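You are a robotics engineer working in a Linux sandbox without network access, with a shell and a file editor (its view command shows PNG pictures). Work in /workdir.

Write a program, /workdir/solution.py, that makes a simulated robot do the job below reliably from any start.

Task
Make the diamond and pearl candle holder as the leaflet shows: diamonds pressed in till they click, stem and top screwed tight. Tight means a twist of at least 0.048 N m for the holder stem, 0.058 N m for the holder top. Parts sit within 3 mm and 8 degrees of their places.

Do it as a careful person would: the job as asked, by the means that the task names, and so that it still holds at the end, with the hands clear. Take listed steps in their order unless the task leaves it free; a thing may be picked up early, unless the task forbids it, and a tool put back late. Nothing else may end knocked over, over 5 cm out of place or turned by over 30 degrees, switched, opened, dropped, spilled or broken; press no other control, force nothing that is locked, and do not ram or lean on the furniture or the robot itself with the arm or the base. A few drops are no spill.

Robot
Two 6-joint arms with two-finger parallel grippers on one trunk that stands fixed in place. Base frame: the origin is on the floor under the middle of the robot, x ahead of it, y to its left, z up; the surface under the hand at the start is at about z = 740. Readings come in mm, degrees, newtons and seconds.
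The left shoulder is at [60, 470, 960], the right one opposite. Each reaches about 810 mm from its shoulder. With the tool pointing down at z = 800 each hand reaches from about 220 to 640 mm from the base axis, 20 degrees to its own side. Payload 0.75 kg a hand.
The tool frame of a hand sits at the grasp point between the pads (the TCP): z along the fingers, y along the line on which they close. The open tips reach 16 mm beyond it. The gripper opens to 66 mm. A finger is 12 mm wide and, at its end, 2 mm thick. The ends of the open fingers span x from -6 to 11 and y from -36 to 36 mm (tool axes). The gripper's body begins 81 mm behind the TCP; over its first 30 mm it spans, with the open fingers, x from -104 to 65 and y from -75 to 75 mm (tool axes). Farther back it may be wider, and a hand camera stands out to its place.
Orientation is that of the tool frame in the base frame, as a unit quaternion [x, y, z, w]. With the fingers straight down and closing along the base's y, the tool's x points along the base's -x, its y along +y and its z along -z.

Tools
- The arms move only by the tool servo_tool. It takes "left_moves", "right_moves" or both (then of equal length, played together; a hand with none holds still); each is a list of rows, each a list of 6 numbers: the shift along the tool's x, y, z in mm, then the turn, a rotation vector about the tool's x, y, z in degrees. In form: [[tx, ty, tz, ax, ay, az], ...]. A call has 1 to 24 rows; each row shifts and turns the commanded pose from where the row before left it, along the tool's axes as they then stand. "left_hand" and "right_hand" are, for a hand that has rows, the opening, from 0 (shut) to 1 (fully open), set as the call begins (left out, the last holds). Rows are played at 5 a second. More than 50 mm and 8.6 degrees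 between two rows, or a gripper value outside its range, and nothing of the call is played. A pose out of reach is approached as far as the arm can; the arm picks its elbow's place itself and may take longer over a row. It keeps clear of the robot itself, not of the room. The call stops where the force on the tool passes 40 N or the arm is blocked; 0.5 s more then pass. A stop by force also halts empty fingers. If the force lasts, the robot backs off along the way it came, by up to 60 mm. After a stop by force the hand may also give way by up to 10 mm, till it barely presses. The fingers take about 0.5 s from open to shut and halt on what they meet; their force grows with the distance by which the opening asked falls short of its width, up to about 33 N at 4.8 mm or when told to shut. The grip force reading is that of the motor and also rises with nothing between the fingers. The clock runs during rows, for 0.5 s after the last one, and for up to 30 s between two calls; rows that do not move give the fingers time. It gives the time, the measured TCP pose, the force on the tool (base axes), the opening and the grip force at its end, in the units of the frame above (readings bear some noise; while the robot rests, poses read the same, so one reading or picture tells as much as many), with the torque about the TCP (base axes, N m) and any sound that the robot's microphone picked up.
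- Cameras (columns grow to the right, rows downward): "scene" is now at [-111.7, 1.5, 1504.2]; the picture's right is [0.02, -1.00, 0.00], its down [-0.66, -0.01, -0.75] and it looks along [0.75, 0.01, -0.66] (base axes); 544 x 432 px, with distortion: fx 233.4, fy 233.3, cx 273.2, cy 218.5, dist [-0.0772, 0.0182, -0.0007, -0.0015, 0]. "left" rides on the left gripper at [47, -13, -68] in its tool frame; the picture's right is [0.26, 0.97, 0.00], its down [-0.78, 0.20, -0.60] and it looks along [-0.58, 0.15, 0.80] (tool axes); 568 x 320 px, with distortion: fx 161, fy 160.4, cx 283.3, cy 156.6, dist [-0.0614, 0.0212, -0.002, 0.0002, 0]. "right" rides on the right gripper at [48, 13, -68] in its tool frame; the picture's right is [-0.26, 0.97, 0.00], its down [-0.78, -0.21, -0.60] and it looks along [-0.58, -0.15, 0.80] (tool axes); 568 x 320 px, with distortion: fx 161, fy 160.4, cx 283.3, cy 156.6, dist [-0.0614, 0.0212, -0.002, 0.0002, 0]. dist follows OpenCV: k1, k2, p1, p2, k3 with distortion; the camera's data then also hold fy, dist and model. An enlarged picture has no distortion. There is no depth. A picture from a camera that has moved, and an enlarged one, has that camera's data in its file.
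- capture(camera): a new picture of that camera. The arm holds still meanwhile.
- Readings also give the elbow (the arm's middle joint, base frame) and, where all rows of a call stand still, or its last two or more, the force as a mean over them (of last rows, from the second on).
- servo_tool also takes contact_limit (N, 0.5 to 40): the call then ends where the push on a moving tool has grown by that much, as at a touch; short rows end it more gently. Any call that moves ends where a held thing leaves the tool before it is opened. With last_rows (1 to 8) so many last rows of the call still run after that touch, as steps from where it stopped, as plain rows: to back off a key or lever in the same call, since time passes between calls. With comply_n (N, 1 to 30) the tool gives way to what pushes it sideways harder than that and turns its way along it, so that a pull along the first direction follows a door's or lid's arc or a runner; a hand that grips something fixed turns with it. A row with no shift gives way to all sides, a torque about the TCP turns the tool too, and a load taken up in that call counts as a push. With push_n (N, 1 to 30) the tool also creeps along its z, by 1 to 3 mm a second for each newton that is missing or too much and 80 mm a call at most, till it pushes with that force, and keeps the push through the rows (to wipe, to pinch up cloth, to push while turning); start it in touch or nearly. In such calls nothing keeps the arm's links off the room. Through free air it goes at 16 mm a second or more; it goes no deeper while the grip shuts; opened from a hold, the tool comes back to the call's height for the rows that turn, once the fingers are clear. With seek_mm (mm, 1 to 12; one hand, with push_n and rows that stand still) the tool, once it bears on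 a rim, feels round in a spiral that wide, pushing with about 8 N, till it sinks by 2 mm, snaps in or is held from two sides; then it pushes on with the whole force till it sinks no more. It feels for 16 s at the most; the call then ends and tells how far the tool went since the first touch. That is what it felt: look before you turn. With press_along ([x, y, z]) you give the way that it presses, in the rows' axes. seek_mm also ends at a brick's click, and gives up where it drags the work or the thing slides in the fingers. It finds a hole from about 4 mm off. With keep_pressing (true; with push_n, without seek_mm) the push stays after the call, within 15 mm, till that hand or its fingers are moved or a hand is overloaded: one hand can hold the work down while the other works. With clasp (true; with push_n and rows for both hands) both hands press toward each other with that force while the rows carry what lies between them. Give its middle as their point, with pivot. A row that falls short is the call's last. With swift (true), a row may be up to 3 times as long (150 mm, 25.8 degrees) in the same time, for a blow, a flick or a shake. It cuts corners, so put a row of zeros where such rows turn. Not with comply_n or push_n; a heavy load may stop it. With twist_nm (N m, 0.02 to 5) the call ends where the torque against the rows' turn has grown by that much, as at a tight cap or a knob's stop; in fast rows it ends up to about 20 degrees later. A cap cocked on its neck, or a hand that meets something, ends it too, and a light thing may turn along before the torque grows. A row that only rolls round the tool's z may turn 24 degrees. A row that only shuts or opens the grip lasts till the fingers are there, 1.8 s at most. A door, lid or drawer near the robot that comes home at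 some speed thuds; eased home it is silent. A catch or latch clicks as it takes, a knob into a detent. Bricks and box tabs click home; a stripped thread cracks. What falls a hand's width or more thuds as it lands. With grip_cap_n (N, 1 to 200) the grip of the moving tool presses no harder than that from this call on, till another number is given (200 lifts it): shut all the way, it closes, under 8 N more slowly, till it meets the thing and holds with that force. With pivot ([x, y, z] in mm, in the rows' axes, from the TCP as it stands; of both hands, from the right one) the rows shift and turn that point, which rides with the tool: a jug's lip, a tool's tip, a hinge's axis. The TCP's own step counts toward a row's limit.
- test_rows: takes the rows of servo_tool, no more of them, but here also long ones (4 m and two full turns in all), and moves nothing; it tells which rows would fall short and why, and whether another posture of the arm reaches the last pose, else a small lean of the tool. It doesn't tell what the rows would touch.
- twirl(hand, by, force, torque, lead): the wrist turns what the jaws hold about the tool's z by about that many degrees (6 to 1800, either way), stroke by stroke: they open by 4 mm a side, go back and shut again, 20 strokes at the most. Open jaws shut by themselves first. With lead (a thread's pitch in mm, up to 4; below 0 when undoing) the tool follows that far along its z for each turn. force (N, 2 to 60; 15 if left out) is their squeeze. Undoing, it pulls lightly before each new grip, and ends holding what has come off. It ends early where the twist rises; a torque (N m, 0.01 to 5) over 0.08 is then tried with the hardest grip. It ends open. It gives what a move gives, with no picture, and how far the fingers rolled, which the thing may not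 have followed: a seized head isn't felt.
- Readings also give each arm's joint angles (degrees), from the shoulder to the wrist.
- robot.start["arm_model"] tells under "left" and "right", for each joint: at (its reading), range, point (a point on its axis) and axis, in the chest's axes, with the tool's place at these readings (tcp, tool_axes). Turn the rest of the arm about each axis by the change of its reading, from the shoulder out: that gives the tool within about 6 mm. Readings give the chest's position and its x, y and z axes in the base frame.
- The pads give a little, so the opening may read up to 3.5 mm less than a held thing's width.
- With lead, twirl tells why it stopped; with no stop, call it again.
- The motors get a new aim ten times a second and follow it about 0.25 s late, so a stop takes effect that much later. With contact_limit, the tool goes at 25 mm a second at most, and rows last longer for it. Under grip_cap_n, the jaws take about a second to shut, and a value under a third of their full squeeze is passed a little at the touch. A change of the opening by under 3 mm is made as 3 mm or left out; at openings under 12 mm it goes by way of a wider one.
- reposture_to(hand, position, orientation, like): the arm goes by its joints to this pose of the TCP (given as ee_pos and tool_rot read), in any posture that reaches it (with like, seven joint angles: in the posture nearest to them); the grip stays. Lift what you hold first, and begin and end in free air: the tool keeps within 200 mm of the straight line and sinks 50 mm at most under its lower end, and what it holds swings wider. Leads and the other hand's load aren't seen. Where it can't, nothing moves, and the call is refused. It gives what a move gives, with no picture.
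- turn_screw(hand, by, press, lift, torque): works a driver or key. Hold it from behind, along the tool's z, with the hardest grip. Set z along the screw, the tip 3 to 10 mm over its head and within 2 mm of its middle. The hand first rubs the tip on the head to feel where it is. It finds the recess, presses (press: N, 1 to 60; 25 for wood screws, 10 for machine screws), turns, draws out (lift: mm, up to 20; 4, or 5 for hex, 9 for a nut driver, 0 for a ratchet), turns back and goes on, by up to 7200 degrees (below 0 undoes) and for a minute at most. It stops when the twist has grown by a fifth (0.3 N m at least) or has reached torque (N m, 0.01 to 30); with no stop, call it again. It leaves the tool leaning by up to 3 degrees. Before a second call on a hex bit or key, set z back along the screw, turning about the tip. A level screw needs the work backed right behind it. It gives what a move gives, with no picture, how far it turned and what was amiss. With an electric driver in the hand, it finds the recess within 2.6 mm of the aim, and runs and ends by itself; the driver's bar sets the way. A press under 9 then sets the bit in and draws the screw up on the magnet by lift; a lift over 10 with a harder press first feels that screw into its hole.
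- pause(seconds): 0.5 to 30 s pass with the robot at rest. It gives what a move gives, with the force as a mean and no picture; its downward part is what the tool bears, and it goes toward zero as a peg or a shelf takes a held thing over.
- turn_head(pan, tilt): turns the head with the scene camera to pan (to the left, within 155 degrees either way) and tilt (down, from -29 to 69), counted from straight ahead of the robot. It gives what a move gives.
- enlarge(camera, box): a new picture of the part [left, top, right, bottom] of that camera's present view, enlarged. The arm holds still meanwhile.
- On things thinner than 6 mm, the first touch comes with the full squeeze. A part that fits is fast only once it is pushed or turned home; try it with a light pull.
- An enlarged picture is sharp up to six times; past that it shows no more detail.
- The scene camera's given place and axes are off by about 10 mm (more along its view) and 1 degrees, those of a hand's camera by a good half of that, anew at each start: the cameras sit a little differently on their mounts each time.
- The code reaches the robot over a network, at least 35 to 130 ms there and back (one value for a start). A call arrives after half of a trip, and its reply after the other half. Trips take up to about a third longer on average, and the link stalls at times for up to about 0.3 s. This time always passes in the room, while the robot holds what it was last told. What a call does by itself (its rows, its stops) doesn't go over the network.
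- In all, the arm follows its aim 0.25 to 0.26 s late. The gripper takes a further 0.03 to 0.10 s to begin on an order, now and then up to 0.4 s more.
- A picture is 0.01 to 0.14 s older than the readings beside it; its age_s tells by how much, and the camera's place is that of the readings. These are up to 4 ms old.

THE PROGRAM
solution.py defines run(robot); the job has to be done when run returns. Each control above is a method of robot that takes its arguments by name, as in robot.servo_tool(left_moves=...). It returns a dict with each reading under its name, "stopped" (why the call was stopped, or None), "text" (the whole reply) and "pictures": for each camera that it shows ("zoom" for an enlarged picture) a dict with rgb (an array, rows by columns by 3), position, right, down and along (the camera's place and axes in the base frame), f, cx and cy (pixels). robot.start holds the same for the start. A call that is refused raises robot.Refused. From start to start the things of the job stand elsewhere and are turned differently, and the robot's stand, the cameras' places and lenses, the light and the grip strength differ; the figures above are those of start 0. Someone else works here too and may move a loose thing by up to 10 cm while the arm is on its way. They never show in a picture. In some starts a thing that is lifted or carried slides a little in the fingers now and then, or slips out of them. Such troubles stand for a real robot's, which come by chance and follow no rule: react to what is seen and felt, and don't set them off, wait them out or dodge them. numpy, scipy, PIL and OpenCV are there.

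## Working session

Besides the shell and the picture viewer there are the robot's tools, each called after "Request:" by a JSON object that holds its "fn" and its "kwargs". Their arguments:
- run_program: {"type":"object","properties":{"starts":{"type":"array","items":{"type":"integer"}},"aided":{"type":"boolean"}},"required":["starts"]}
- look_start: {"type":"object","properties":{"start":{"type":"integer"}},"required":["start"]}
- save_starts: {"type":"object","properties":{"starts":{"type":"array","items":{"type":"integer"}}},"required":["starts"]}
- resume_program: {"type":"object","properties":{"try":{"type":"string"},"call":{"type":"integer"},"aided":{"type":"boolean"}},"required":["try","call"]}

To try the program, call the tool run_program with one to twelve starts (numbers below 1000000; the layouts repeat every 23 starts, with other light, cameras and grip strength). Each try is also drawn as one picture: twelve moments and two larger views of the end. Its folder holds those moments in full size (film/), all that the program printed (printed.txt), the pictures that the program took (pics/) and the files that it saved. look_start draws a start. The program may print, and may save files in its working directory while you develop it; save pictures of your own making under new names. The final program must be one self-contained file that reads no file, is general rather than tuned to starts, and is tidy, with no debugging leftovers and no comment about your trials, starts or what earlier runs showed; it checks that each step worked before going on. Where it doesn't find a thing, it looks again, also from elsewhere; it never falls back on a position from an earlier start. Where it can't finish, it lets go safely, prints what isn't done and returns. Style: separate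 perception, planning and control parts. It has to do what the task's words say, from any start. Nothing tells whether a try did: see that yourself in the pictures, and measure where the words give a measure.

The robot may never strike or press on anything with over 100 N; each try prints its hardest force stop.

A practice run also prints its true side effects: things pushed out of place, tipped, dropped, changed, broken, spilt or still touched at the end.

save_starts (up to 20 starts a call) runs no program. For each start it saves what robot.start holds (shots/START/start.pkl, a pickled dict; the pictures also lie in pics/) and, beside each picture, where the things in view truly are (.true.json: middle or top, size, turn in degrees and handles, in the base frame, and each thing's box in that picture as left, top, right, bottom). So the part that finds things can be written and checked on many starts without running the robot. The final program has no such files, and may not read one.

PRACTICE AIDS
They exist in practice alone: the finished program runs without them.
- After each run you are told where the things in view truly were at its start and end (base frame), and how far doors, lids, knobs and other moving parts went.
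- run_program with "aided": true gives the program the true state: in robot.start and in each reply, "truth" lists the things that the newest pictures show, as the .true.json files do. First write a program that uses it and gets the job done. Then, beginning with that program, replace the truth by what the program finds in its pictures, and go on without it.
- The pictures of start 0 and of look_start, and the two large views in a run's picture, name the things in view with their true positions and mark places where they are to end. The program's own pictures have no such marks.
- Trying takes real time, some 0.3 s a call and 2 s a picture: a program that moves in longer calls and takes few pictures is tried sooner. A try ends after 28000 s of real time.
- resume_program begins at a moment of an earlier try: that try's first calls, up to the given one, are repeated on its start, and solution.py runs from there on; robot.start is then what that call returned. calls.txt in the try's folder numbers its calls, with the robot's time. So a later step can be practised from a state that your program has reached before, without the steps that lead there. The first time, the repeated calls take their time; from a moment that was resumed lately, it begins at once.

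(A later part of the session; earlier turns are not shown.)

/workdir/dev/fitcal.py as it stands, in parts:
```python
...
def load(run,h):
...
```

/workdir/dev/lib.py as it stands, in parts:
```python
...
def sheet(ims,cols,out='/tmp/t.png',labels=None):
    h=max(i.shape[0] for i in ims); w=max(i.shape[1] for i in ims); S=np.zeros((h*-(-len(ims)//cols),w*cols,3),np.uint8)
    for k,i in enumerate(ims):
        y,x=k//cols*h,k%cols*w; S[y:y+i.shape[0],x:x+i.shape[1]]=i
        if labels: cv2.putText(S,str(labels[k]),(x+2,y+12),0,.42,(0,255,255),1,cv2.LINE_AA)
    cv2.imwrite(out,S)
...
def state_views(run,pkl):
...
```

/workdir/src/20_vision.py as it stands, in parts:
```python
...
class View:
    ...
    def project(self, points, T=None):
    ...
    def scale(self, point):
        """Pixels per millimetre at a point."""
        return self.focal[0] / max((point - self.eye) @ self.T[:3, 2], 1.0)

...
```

```bash
cd /workdir; cat src/50_arm.py src/60_rig.py dev/devlib.py dev/lib.py dev/yb.sh dev/e21.py
```

```text
# ======================================================================================
# Control: the arms and cameras
# ======================================================================================

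STILL = [0.0] * 6


class Arm:
    """One arm, commanded in true poses: it makes up for its joints' offsets, sag and friction."""

    # How far a joint trails its command, in degrees: with its weight (per N m) and against its travel.
    SAG = np.array([0.0, 0.136, 0.11, 0.6, 0.6, 0.0])
    DRAG = np.array([0.15, 0.17, 0.33, 0.16, 0.18, 0.2])
    DRAG_PER_LOAD = np.array([0.0, 0.077, 0.0, 0.0, 0.0, 0.0])
    GIVE = np.array([0.4, 0.2, 0.17, 0.9, 0.9, 0.0])  # degrees for each N m of a push
    SLACK = np.array([0.06, 0.06, 0.1, 0.15, 0.15, 0.4])  # errors that are not worth a move

    def __init__(self, robot, side, calibration):
        self.robot, self.side, self.calibration = robot, side, calibration
        self.sign = 1 if side == "left" else -1
        self.kinematics = calibration.kinematics[side]
        # What the joints need beyond that model, backward and forward: on the whole, and just here.
        self.trim, self.local = np.zeros((2, 6)), np.zeros((2, 6))
        self.take(robot.start)
        self.command = self.order = None

    def take(self, reply):
        """Takes over the readings of a reply."""
        name = self.side + "_"
        self.read_pose = read_pose(reply, self.side)
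        self.read_joints = np.array(reply[name + "joint angles"])[Kinematics.JOINTS]
        self.gap = reply[name + "finger_gap"]
        self.force = np.array(reply.get(name + "mean force", reply[name + "force"]))
        return reply

    @property
    def pose(self):
        return self.calibration.true_pose(self.side, self.read_pose, self.read_joints)

    @property
    def joints(self):
        rough = self.read_joints + self.calibration.joint_errors(self.side, self.read_joints)
        fine = self.kinematics.solve(self.pose, rough)
        return fine if fine is not None and np.abs(fine - rough).max() < 0.5 else rough

    def lead(self, q, way):
        """How far the command has to lie beyond q for the joints to come to rest there, travelling that way."""
        loads = self.kinematics.loads(q)
        learned = ((self.trim + self.local) * [(1 - way) / 2, (1 + way) / 2]).sum(0)
        return way * (self.DRAG + self.DRAG_PER_LOAD * np.abs(loads)) - self.SAG * loads + learned

    def rows_for(self, order):
        """Rows that command some true joint angles."""
        self.order = order
        return self.rows_to(self.kinematics.forward(order - self.calibration.joint_errors(self.side, order)))

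    def rows_to(self, target):
        """Rows that take the commanded pose to `target`, rounded as the robot rounds them."""
        step = difference(target, self.command)
        rows = []
        for left in range(math.ceil(max(np.linalg.norm(step[3:]) / 48, np.linalg.norm(step[:3]) / 8.2, 1)), 0, -1):
            move = inverse(self.command) @ blend(self.command, target, 1 / left)
            row = np.round(np.r_[move[:3, 3], rotation_vector(move[:3, :3])], 1)
            self.command = self.command @ pose(rotation(row[3:]), row[:3])
            rows.append(row.tolist())
        return rows

    def play(self, rows, gap=None, **options):
        """Plays rows, in as many calls as it takes, until one is stopped."""
        if gap is not None:
            options[self.side + "_hand"] = float(np.clip(gap / OPENING, 0, 1))
        for i in range(0, len(rows), 24):
            reply = self.take(self.robot.servo_tool(**{self.side + "_moves": rows[i:i + 24]}, **options))
            if reply["stopped"] or "push_n" in options:
                self.command = None
            if reply["stopped"]:
                break
        return reply

    def follow(self, path, gap=None, rest=0, learn=True, **options):
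        """Goes through joint angles, one row each, and learns how far the joints trailed."""
        if self.command is None:
            self.synchronise()
        start = self.joints
        path = np.array([start] + list(path))
        moving = np.abs(path - start).max(0) > self.SLACK
        held, rows, way = self.order, [], np.sign(path[-1] - start)
        self.local *= np.exp(-np.abs(path[-1] - start) / 6)
        for before, q in zip(path, path[1:]):
            way = np.where(np.abs(q - before) > 0.08, np.sign(q - before), way)
            rows += self.rows_for(np.where(moving, q + self.lead(q, way), held))
        reply = self.play(rows + [STILL] * rest or [STILL], gap, **options)
        if learn and len(path) > 1 and not reply["stopped"]:
            slow = moving & (np.abs(path[-1] - path[-2]) < 0.8)
            error = np.clip(path[-1] - self.joints, -0.5, 0.5) * [slow & (way < 0), slow & (way > 0)]
            self.local = np.clip(self.local + error, -0.6, 0.6)
            lasting = 0.2 * self.local * (error != 0) * (np.abs(path[-1] - start) > 0.5)
            self.trim, self.local = self.trim + lasting, self.local - lasting
        return reply

    def line(self, target, step):
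        """Joint angles along the straight way to a pose, `step` mm apart, as far as it is in reach."""
        start, q, path = self.pose, self.joints, []
        move = difference(target, start)
        count = math.ceil(max(np.linalg.norm(move[3:]) / step, np.linalg.norm(move[:3]) / min(step, 6), 1))
        for k in range(1, count + 1):
            q = self.kinematics.solve(blend(start, target, k / count), q)
            if q is None:
                break
            path.append(q)
        return path

    def move(self, target, step=4.0, **options):
        return self.follow(self.line(target, step), **{"rest": 1, **options})

    def descend(self, target, point=(0, 0, 0), across=1.1, along=1.4, tries=3):
        """Comes down onto a pose, slowly at the end, and tries again while a point of the tool is too far off."""
        if self.pose[2, 3] > target[2, 3] + 12:
            self.move(shifted(target, Z * 7), 7.0)
        for _ in range(tries):
            reply = self.move(target, 3.0)
            error = transform(target, point) - transform(self.pose, point)
            if reply["stopped"] or (np.hypot(*error[:2]) < across and abs(error[2]) < along):
                break
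        return reply

    def spin(self, angle, step=24.0, **options):
        """Turns the last joint alone."""
        if self.command is None:
            self.synchronise()
        count = math.ceil(abs(angle) / step)
        turn = round(angle / count, 1)
        self.command = self.command @ pose(rotation([0, 0, turn * count]))
        self.order = self.order + np.eye(6)[5] * turn * count * self.kinematics.signs[5]
        return self.play([[0.0] * 5 + [turn]] * count, **options)

    def press(self, force, point=(0, 0, 0), rows=6, rest=2, **options):
        """Leans straight down with a point of the tool, harder by about that many newtons."""
        held = self.order
        extra = self.GIVE * self.kinematics.torques(self.joints, -Z * force, transform(self.pose, point))
        ramp = [row for k in range(1, rows + 1) for row in self.rows_for(held + extra * k / rows)]
        return self.play(ramp + [STILL] * rest, **options)

    def synchronise(self):
        """Commands the pose at which the arm stands, after a call that has changed the command by itself."""
        q = self.joints
        self.order = q + self.lead(q, np.zeros(6))
        self.command = self.kinematics.forward(self.order - self.calibration.joint_errors(self.side, q))
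        self.take(self.robot.reposture_to(
            hand=self.side, position=self.command[:3, 3].tolist(),
            orientation=Rotation.from_matrix(self.command[:3, :3]).as_quat().tolist()))

    def set_gap(self, gap, rows=4, **options):
        return self.play([STILL] * rows, gap, **options)

    def view(self, picture):
        return self.calibration.place(View(picture, self.side, self.read_pose[:3, 3], self.read_joints, self.gap))

    def capture(self):
        return self.view(self.robot.capture(camera=self.side)["pictures"][self.side])

    def zoom(self, points):
        """An enlarged picture that holds some points."""
        whole = self.view(self.robot.start["pictures"][self.side])
        whole.T = self.pose @ self.calibration.mount(self.side)
        return self.view(self.robot.enlarge(camera=self.side, box=zoom_box(whole, points))["pictures"]["zoom"])


def zoom_box(view, points):
    """The box of a whole picture, of the same proportions, to enlarge so as to see some points."""
    pixels = view.project(points)
    low, high, size = pixels.min(0), pixels.max(0), np.array([view.width, view.height], float)
    extent = size * np.clip(((high - low) / size).max(), 1 / 6.5, 0.6)
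    corner = np.clip((low + high - extent) / 2, 0, size - extent)
    return [int(round(c)) for c in (*corner, *(corner + extent))]


# ======================================================================================
# Control: getting about and looking
# ======================================================================================


class Trouble(Exception):
    """A step did not go as planned and may be tried afresh."""


class Rig:
    """Both arms and all cameras, with what is known about where they truly are."""

    def __init__(self, robot):
        self.robot = robot
        self.calibration = Calibration(robot.start)
        self.arms = [Arm(robot, side, self.calibration) for side in SIDES]
        self.marks = {}
        self.whole = None

    def go(self, arm, q, solids, gap=None, load=None):
        """Takes an arm to a posture, keeping the hand and what it holds away from things."""
        spheres = hand_spheres(arm.side, round(max(arm.gap, gap or 0)))
        spheres = spheres if load is None else np.vstack([spheres, load])
        reply = arm.follow(plan_route(arm.kinematics, arm.joints, q, spheres, solids), gap, rest=1)
        if reply["stopped"]:
            raise Trouble(f"the {arm.side} arm was stopped on its way: {reply['stopped']}")

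    def park(self, arm, solids):
        q = posture(arm.kinematics, pose(DOWNWARD, (290, 470 * arm.sign, 990)))
        if effort(q, arm.joints) > 5:
            self.go(arm, q, solids, OPENING)

    def overview(self):
        """A picture of the whole table."""
        if self.whole is None:
            self.robot.turn_head(pan=0, tilt=48)
        self.whole = self.calibration.place(View(self.robot.capture(camera="scene")["pictures"]["scene"], "scene"))
        replies = [self.robot.enlarge(camera="scene", box=zoom_box(self.whole, tile)) for tile in TILES]
        return overhead(self.whole, [self.calibration.place(View(r["pictures"]["zoom"], "scene")) for r in replies])

    def calibrate(self, view, solids):
        """Finds the errors of all cameras and joints from pictures of the fingers and the two stands."""
        fits = find_stands(view)
        if len(fits) < len(STANDS):
            raise Trouble("a stand was not seen")
        for stand, fit in fits.items():
            self.marks[stand] = self.calibration.add_landmark(fit.T)
        seen = {stand: inverse(view.T) @ fit.T for stand, fit in fits.items()}
        for stand in STANDS:
            fit = fit_shape([view], stand.shape, view.T @ seen[stand], LOOSE, (2, 1.5))
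            self.calibration.add(view, self.marks[stand], fit)
        stem = shifted(self.stand_pose(DIAMOND_STAND), Z * 50)
        solids = solids + [Solid(pose(position=(620, 0, TABLE)), (340, 700, 68)), Solid(stem, (85, 85, 50), True)]
        for arm in self.arms:
            self.sight_fingers(arm, solids)
            nearest = min(STANDS, key=lambda s: np.linalg.norm(self.stand_pose(s)[:3, 3] - arm.kinematics.shoulder))
            self.sight_stand(arm, nearest, solids)
            self.park(arm, solids)

    def stand_pose(self, stand):
        return self.calibration.landmark(self.marks[stand])

    def sight_fingers(self, arm, solids):
        def upper_part(view, points):
            return transform(inverse(view.hand), points)[:, 2] < -15

        for x, y, yaw in ((290, 470, 90), (300, 330, -90), (300, 400, 45), (330, 330, 0), (300, 250, -90)):
            T = pose(rotation([0, 0, yaw * arm.sign]) @ DOWNWARD, (x, y * arm.sign, 900))
            self.go(arm, posture(arm.kinematics, T), solids, OPENING)
            view = arm.zoom(transform(arm.pose, box((0,), (-52, 52), (-15, 30))))
            shape = Shape(finger_ends(view.gap), contrast=1, spacing=0.6)
            fit = locate(view, shape, view.hand, self.calibration.doubt(view, None), 0.5, upper_part)
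            fit = fit_shape([view], shape, fit.T, LOOSE, (0.6, 0.5), upper_part)
            trace("fingers", arm.side, round(fit.support, 2), fit.count, difference(fit.T, view.hand))
            if fit.support > 0.6:
                return self.calibration.add(view, None, fit)
        raise Trouble(f"the {arm.side} hand's fingers were not made out")

    def sight_stand(self, arm, stand, solids, wanted=7):
        """Looks at a stand from postures that differ as much as they can."""
        options = [q for distance in (280, 200) for q, direction in viewpoints(
            arm, self.stand_pose(stand)[:3, 3], distance, solids, lambda q, _: effort(q, arm.read_joints), 22.0,
            SIGHT_LINES[:1]) if direction[2] < -0.6]
        tried, good = [], 0
        while good < wanted and len(tried) < 2 * wanted:
            q = max(options, key=lambda q: min((effort(q, p) for p in tried), default=0))
            tried.append(q)
            self.go(arm, q, solids, OPENING)
            view = arm.zoom(transform(self.stand_pose(stand), stand.shape.solids[0] * (1.2 if good else 1.6)))
            fit = locate(view, stand.shape, self.stand_pose(stand), self.calibration.doubt(view, self.marks[stand]), 1.5)
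            fit = fit_shape([view], stand.shape, fit.T, LOOSE, (2, 1.5))
            trace("stand", arm.side, round(fit.support, 2), fit.count, difference(fit.T, self.stand_pose(stand)))
            if fit.support > 0.62 and fit.count > 80:
                self.calibration.add(view, self.marks[stand], fit)
                good += 1
        if good < 4:
            raise Trouble(f"the {arm.side} hand's camera did not make out the {stand.name}")


import pickle as _pickle, time as _time
np.set_printoptions(precision=2,suppress=True,linewidth=200)
DOWN=np.diag([-1.,1,-1])
def ori(yaw=0,pitch=0,roll=0): return rotation([0,0,yaw])@DOWN@rotation([0,pitch,0])@rotation([roll,0,0])
_out=None
def P(*a):
    global _out
    if _out is None: _out=open('o.txt','w')
    print(*a,file=_out,flush=True)
def trace(*a): P(*a)
def _strip(r):
    r=dict(r); r['pictures']={k:{a:b for a,b in p.items() if a!='rgb'} for k,p in (r.get('pictures') or {}).items()}; return r
class Logged:
    def __init__(s,robot):
        s._r=robot; s.start=robot.start; s.Refused=robot.Refused; s._f=open('log.pks','wb'); s.n=0; s.last=robot.start; s.truth=robot.start.get('truth'); s.time=0
        _pickle.dump(('start',{},_strip(robot.start)),s._f)
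    def __getattr__(s,name):
        def call(**kw):
            s.n+=1
            try: r=getattr(s._r,name)(**kw)
            except s.Refused as e:
                _pickle.dump((name,kw,str(e)),s._f); s._f.flush(); raise
            _pickle.dump((name,kw,_strip(r)),s._f); s._f.flush(); s.last=r; s.time=r.get('time',s.time)
            if r.get('truth') is not None: s.truth=r['truth']
            return r
        return call
# offline access to the sources
import glob,json,pickle,sys,os,time
exec(''.join(open(f).read() for f in sorted(glob.glob('/workdir/src/*.py'))),globals())
np.set_printoptions(precision=2,suppress=True,linewidth=200)
def trace(*a): pass
def picture(png):
    d=json.load(open(png[:-4]+'.json')); d['rgb']=cv2.imread(png)[...,::-1].copy(); return d
def old_views(run,h):
    L=pickle.load(open(f'/workdir/runs/{run}/log.pkl','rb')); out=[]; last={}
    fs=sorted(glob.glob(f'/workdir/runs/{run}/pics/*.png')); fs=[f for f in fs if '/000_' not in f]; i=0
    for n,kw,r,c in L:
        if 'left_ee_pos' in r: last=r
        if n in('capture','enlarge'):
            f=fs[i]; i+=1
            if kw['camera']==h: out.append(View(picture(f),h,np.array(last[h+'_ee_pos']),np.array(last[h+'_joint angles'])[Kinematics.JOINTS],last[h+'_finger_gap']))
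    st=dict(L[0][2]); st['pictures']={k:picture(f'/workdir/runs/{run}/pics/000_{k}.png') for k in('left','right','scene')}
    return st,out
def draw(view,items,scale=1):
    im=cv2.resize(view.rgb[...,::-1],None,fx=scale,fy=scale,interpolation=cv2.INTER_CUBIC)
    for px,c in items:
        for u in px:
            if np.all(np.abs(u)<1e4): cv2.circle(im,tuple(np.rint(((u+.5)*scale-.5)*16).astype(int)),10,c,-1,cv2.LINE_AA,4)
    return im
def sheet(ims,cols,out='/tmp/t.png',labels=None):
    h=max(i.shape[0] for i in ims); w=max(i.shape[1] for i in ims); S=np.zeros((h*-(-len(ims)//cols),w*cols,3),np.uint8)
    for k,i in enumerate(ims):
        y,x=k//cols*h,k%cols*w; S[y:y+i.shape[0],x:x+i.shape[1]]=i
        if labels: cv2.putText(S,str(labels[k]),(x+2,y+12),0,.42,(0,255,255),1,cv2.LINE_AA)
    cv2.imwrite(out,S)
def load_log(run):
    out=[]; f=open(f'/workdir/runs/{run}/log.pks','rb')
    while 1:
        try: out.append(pickle.load(f))
        except EOFError: return out
def full_log(run):
    L=load_log(run); fs=[f for f in sorted(glob.glob(f'/workdir/runs/{run}/pics/*.png'),key=lambda f:int(os.path.basename(f).split('_')[0])) if '/000_' not in f]; k=0
    for i,(n,kw,r) in enumerate(L):
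        if isinstance(r,str): continue
        for c,p in r['pictures'].items():
            if i==0: p['file']=f'/workdir/runs/{run}/pics/000_{c}.png'
            elif k<len(fs): p['file']=fs[k]; k+=1
    return L
def with_rgb(r):
    r=dict(r); r['pictures']={k:dict(p,rgb=cv2.imread(p['file'])[...,::-1].copy()) for k,p in r['pictures'].items()}; return r
def run_views(run):
    L=full_log(run); st=with_rgb(L[0][2]); last=st; out=[]
    for i,(n,kw,r) in enumerate(L):
        if isinstance(r,str): continue
        if 'left_ee_pos' in r: last=r
        if n in('capture','enlarge'):
            h=kw['camera']; p=list(with_rgb(r)['pictures'].values())[0]
            v=View(p,h) if h=='scene' else View(p,h,np.array(last[h+'_ee_pos']),np.array(last[h+'_joint angles'])[Kinematics.JOINTS],last[h+'_finger_gap'])
            v.i=i; v.zoomed=n=='enlarge'; v.truth=r.get('truth'); v.file=p['file']; out.append(v)
    return st,out
from scipy.optimize import least_squares
DS=Shape([box((-84.65,84.65),(-79.65,79.65),(0,15))],contrast=1,spacing=4); PS=Shape([box((-99.6,99.6),(-99.6,99.6),(0,12))],contrast=1,spacing=4)
def calibrated(run):
    st,vs=run_views(run); C=Calibration(st); tr=[v for v in vs if v.camera=='scene'][0].truth+st['truth']; mk={}
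    for h,n,S in(('left','diamond stand',DS),('right','pearl stand',PS)):
        t=[t for t in tr if t['name']==n][0]; m=mk[h]=C.add_landmark(flat_pose(*t['centre'][:2],t['yaw']+90),(.3,.3,.3))
        for v in vs:
            if v.camera==h and not v.zoomed:
                C.place(v); D=C.doubt(v,m); T=C.landmark(m); sd=np.sqrt(np.trace(D[3:,3:]))
                f=fit_shape([v],S,T,D*9,[r for r in(40,25,15,8,4) if r<5*sd]+[3,2,1.5]); f=fit_shape([v],S,f.T,(5,5,5,20,20,20),(2,1.5))
                if f.support>.45 and f.count>50: C.add(v,m,f)
    for v in vs: C.place(v)
    return C,vs,tr,mk
def score(v,S,T,hidden=None):
    c=visible_contour(v,S,T,hidden)
    return np.log1p(edge_strength(v,c.pixels[None],c.normals[None],c.contrast[None])/2).sum(),len(c)
def tune(make,p,items,doubt,rounds=3,span=1.,reaches=(1.5,1,.6,.5),hidden=None,fixed=()):
    # items: [views,T]
    p=dict(p)
    for it in range(rounds):
        S=make(**p)
        for i in items: f=fit_shape(i[0],S,i[1],doubt,reaches,hidden); i[1]=f.T; i[2:]=[f.support]
        for k in p:
            if k in fixed: continue
            g=np.linspace(-span,span,11); sc=[]
            for d in g:
                S=make(**{**p,k:p[k]+d}); a=np.sum([score(v,S,i[1],hidden) for i in items for v in i[0]],0); sc.append(a[0]/a[1])
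            p[k]=round(p[k]+g[np.argmax(sc)],2)
        span*=.55; print(p,round(max(sc),3),'support',np.mean([i[2] for i in items]).round(2),flush=True)
    return p
def state_views(run,pkl):
    # views of a run, placed with the calibration saved in a state file
    d=pickle.load(open('/workdir/runs/'+pkl,'rb')); L=load_log(run)
    st=dict(L[0][2]); st['arm_model']=d['model']; st['pictures']={k:dict(p,rgb=np.zeros((432,544,3) if k=='scene' else (320,568,3),np.uint8)) for k,p in d['pics'].items()}
    C=Calibration(st); C.mounts=d['mounts']
    for k,v in d['cal'].items():
        if k in C.unknowns: C.unknowns[k].value=v
    fs=[f for f in sorted(glob.glob(f'/workdir/runs/{run}/pics/*.png'),key=lambda f:int(os.path.basename(f).split('_')[0]))]
    n=sum(1 for a,kw,r in L[1:] if not isinstance(r,str) and r['pictures']); fs=fs[-n:]; out=[]; last=st; k=0
    for i,(a,kw,r) in enumerate(L):
        if isinstance(r,str) or i==0: continue
        if 'left_ee_pos' in r: last=r
        if r['pictures']:
            f=fs[k]; k+=1; h=kw['camera']; p=dict(list(r['pictures'].values())[0],rgb=cv2.imread(f)[...,::-1].copy())
            v=View(p,h) if h=='scene' else View(p,h,np.array(last[h+'_ee_pos']),np.array(last[h+'_joint angles'])[Kinematics.JOINTS],last[h+'_finger_gap'])
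            v.i=i; v.zoomed=a=='enlarge'; v.truth=r.get('truth'); v.file=f; v.n=int(os.path.basename(f).split('_')[0]); out.append(C.place(v))
    return C,out
#!/bin/bash
# build an experiment on top of src (without the task's run), no Ex helpers
cd /workdir; cat $(ls src/*.py | grep -v 90_) dev/devlib.py "$@" > solution.py; python3 -m py_compile solution.py
def run(robot):
    r=Logged(robot); g=Rig(r); solids=[ROBOT_PLATE]; t0=_time.process_time()
    for a in g.arms: g.park(a,solids)
    v=g.overview(); truth=r.truth; lf=find_leaflet(v); P('leaflet',lf and (lf[0][:3,3],azimuth_of(lf[0][:3,0]),lf[1]))
    if lf: solids.append(Solid(lf[0]@pose(position=(100,0,0)),(100,lf[1],300)))
    g.calibrate(v,solids); r.capture(camera='scene'); truth=r.truth; C=g.calibration
    for k,u in C.unknowns.items(): P(k,u.value)
    P('res',[round(float(np.linalg.norm(C.residual(s))),1) for s in C.sightings],'cpu',_time.process_time()-t0,'t',r.time)
    P([(t['name'],t['centre'],t['yaw']) for t in truth if 'stand' in t['name']])
    _pickle.dump(dict(cal={k:u.value for k,u in C.unknowns.items()},mounts=C.mounts,model=r.start['arm_model'],pics=_strip(r.start)['pictures'],truth=truth,marks={s.name:g.stand_pose(s) for s in STANDS}),open('c.pkl','wb'))
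    g.overview()
    for s in STANDS: solids.append(Solid(shifted(g.stand_pose(s),Z*s.half[2]),s.half))
    parts=[t for t in truth if 'stand' not in t['name'] and 'leaflet' not in t['name']]
    for t in parts: z=np.array(t['size'])/2; solids.append(Solid(pose(position=t['centre']),(z[0],z[0],z[2]),True,3))
    out=[]
    for a in g.arms:
        for t in parts:
            c=np.array(t['centre'])
            if (c[1]>0)!=(a.sign>0): continue
            rad=max(t['size'])/2; seen=[]; d=110+rad
            for k in range(3):
                now=a.joints
                cost=(lambda q,u:effort(q,now)*.1+angle_between(u,-Z)) if k==0 else (lambda q,u:effort(q,now)*.1+abs(angle_between(u,-Z)-38)+2*max(0,45-min(angle_between(u,w) for w in seen))+(0 if k<2 else -.3*angle_between(u,seen[1])))
                o=next(viewpoints(a,c,d,solids,cost),None)
                if o is None: P('no view',t['name']); break
                g.go(a,o[0],solids,66); seen.append(o[1]); a.zoom(c+box(*[(-rad-6,rad+6)]*3)*.8); out.append((r.n,t))
        g.park(a,solids)
    _pickle.dump(out,open('items.pkl','wb')); P('cpu',_time.process_time()-t0)
```

```bash
cd /workdir; for s in 0 8 11 13 18 12; do echo == $s; grep -E "fingers|res" runs/028_start$s/o.txt; done; cat > /tmp/a.py <<'E'
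exec(open('/workdir/dev/lib.py').read())
ims=[];lab=[]
for s in (0,8,11,13,18,12):
    C,vs=state_views(f'028_start{s}',f'028_start{s}/c.pkl')
    for v in vs:
        if v.camera!='scene' and abs(v.tool[2]-900)<25 and v.tool[0]<340 and abs(v.hand[2,2]+1)<.01 and v.i<120:
            ims.append(v.rgb[...,::-1]); lab.append(f'{s} {v.camera} {v.i}')
print(len(ims))
sheet([cv2.resize(i,None,fx=.6,fy=.6) for i in ims],4,labels=lab)
E
python3 /tmp/a.py
```

```text
== 0
fingers left 0.6 224 [ 0.36 -1.38 -0.67 -3.32 -0.36  2.98]
fingers right 0.57 245 [-1.24 -1.33  1.04 -6.11 -4.73 -0.08]
fingers right 0.76 213 [ 0.82  0.47 -0.03  6.59  2.13  4.69]
res [2.3, 2.3, 7.7, 1.5, 1.3, 2.2, 1.1, 1.2, 2.2, 1.1, 2.8, 1.3, 1.2, 1.3, 1.9, 2.8, 2.8, 10.4] cpu 3.287653793 t 127.9
== 8
fingers left 0.59 220 [ 1.55 -1.8   0.07 -2.11 -1.8   3.59]
fingers left 0.87 163 [-0.54  0.63 -0.28  3.53  5.   11.92]
fingers right 0.52 130 [ 0.32 -2.89  8.25 -6.16  3.34 17.59]
fingers right 0.66 271 [ 0.94  0.77  0.5   1.85  2.46 -3.42]
res [1.1, 1.4, 2.3, 1.4, 2.0, 1.9, 3.5, 1.6, 2.7, 1.2, 4.3, 1.2, 1.8, 1.1, 1.2, 2.6, 1.4, 1.7] cpu 3.56014101 t 151.1
== 11
fingers left 0.68 224 [ 0.69 -1.53 -0.09  4.04 -8.75  2.66]
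fingers right 0.62 165 [ 0.05 -2.94  7.74 -7.29  1.61 11.61]
res [0.7, 52.7, 4.7, 2.9, 18.1, 4.4, 6.3, 3.6, 4.6, 7.1, 73.1, 0.9, 2.2, 1.5, 1.0, 1.1, 0.9, 1.5] cpu 2.994564317 t 103.2
== 13
fingers left 0.63 230 [ 0.11 -1.01 -1.35 -5.36 -4.67  1.01]
fingers right 0.54 126 [ 1.26 -2.3  10.6  -6.76 -1.49 18.75]
fingers right 0.82 294 [ 0.61  0.    0.65  1.96  8.72 -5.8 ]
res [1.0, 1.0, 5.6, 1.3, 1.5, 3.3, 1.9, 1.7, 1.7, 1.8, 4.4, 4.6, 1.1, 0.9, 1.0, 1.2, 1.6, 2.1] cpu 3.221707612 t 125.7
== 18
fingers left 0.71 258 [ 1.11 -0.1  -0.86  1.18  3.97 -0.13]
fingers right 0.6 162 [ 1.05 -2.9   7.76 -3.18  4.87 12.96]
res [1.8, 1.0, 4.8, 1.4, 1.1, 1.4, 1.1, 2.4, 2.1, 1.0, 65.5, 1.2, 1.4, 1.5, 1.1, 0.8, 2.0, 1.5] cpu 3.101624259 t 112.8
== 12
fingers left 0.7 260 [ 0.07 -0.87 -0.66 -2.36 -2.28 -2.42]
fingers right 0.62 206 [-0.03 -0.95  0.31  3.17  2.38  7.31]
res [2.7, 1.8, 4.1, 1.2, 1.5, 1.9, 1.1, 3.2, 1.5, 2.6, 2.8, 1.5, 1.2, 2.0, 1.9, 4.2, 1.6, 2.5] cpu 3.254245954 t 123.0
16
```

View /tmp/t.png

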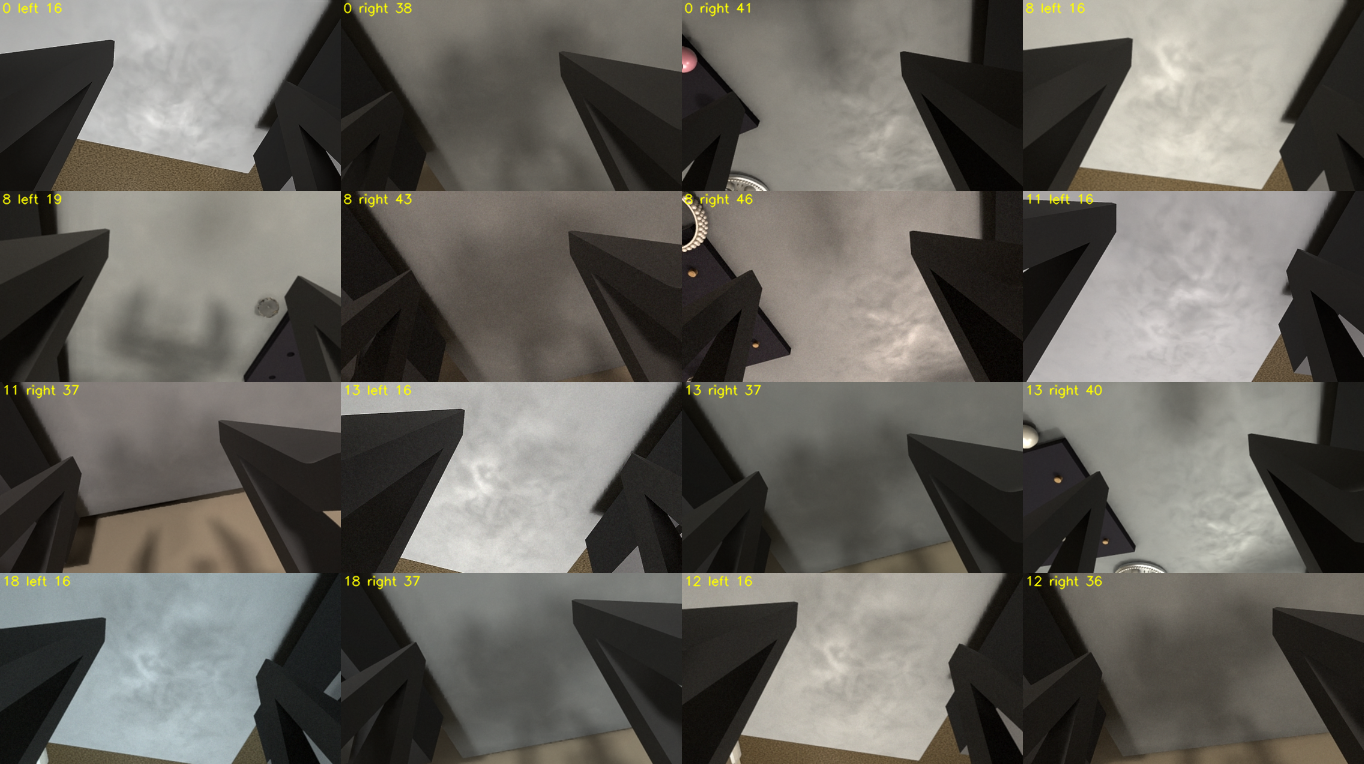

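```bash
cd /workdir; cat > dev/data.py <<'E'
exec(open('/workdir/dev/lib.py').read())
def closeups(starts=(0,8,13,12,18,11)):
    out=[]
    for s in starts:
        C,vs=state_views(f'028_start{s}',f'028_start{s}/c.pkl'); by={v.i:v for v in vs}
        items=pickle.load(open(f'/workdir/runs/028_start{s}/items.pkl','rb')); groups={}
        for n,t in items: groups.setdefault((t['name'],tuple(t['centre'])),[t,[]])[1].append(by[n])
        out+=[(s,t,v) for t,v in groups.values()]
    return out
def square(v,c,r,size=220):
    p=v.project(np.array(c,float)); k=v.scale(np.array(c,float))*r*2/size
    M=np.array([[k,0,p[0]-k*size/2],[0,k,p[1]-k*size/2]])
    return cv2.warpAffine(v.rgb[...,::-1],M,(size,size),flags=cv2.INTER_CUBIC|cv2.WARP_INVERSE_MAP)
E
cat > /tmp/a.py <<'E'
exec(open('/workdir/dev/data.py').read())
D=closeups((0,8,13))
print(D[0][1])
ims=[];lab=[]
for s,t,vs in D:
    if t['name'].startswith('diamond') and len(ims)<36:
        for v in vs:
            h=v.height; ims.append(cv2.resize(v.rgb[:,(v.width-h)//2:(v.width+h)//2,::-1],(230,230),interpolation=cv2.INTER_AREA)); lab.append(f"{s} {t.get('tilt')} {v.scale(np.array(t['centre'])):.1f}")
sheet(ims,6,labels=lab)
E
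python3 /tmp/a.py
```

```text
{'name': 'large diamond', 'centre': [506.0, 285.0, 750.0], 'size': [21.0, 22.0, 27.0], 'yaw': -106.0, 'tilt': 90, 'foot_top_z': [740.0, 761.0]}Traceback (most recent call last):
  File "/tmp/a.py", line 9, in <module>
    sheet(ims,6,labels=lab)
    ~~~~~^^^^^^^^^^^^^^^^^^
  File "<string>", line 25, in sheet
ValueError: max() iterable argument is empty
```

View /tmp/t.png

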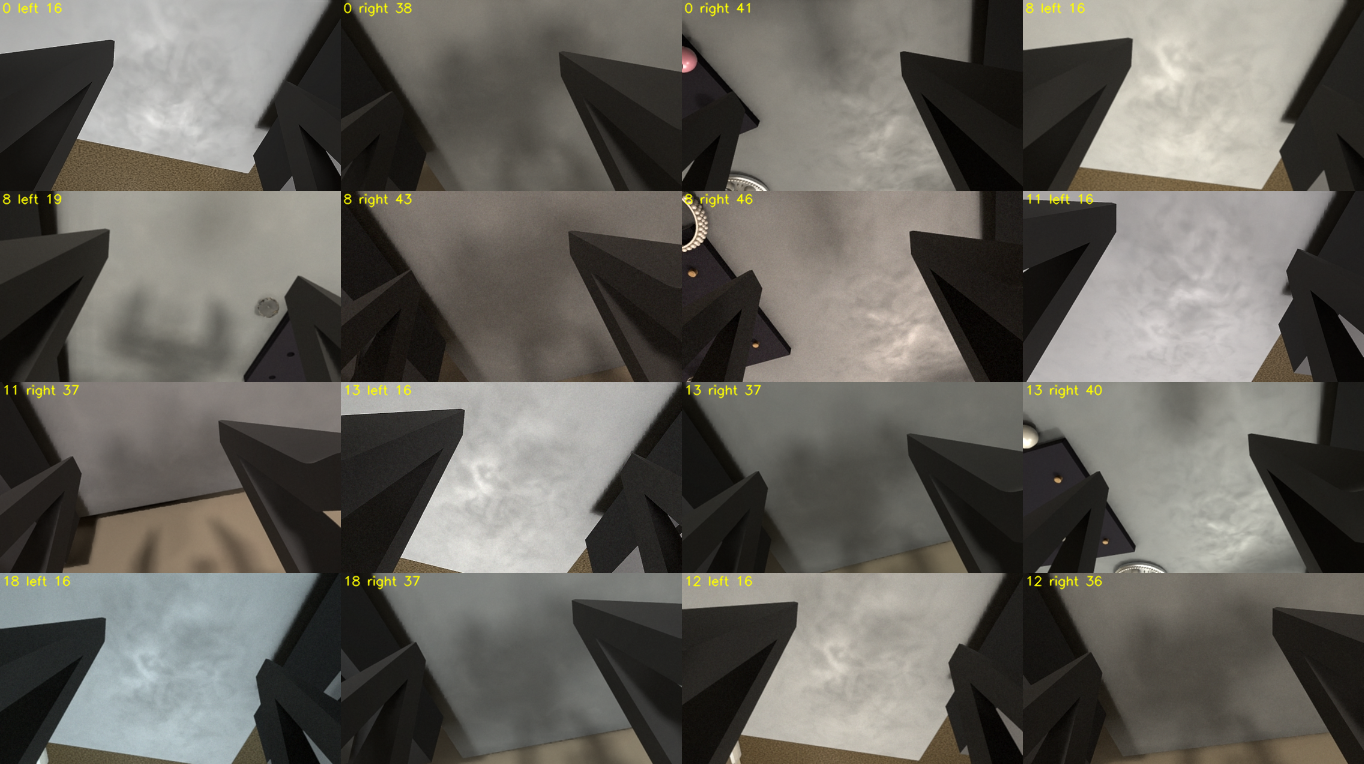

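```bash
cd /workdir; sed -i "s/t\['name'\].startswith('diamond')/'diamond' in t['name']/; s/^print(D.*$/print(set(t['name'] for s,t,v in D))/" /tmp/a.py; python3 /tmp/a.py
```

```text
{'large diamond', 'holder stem', 'holder foot', 'holder top', 'large white pearl', 'votive candle', 'large pink pearl', 'pearl band'}
```

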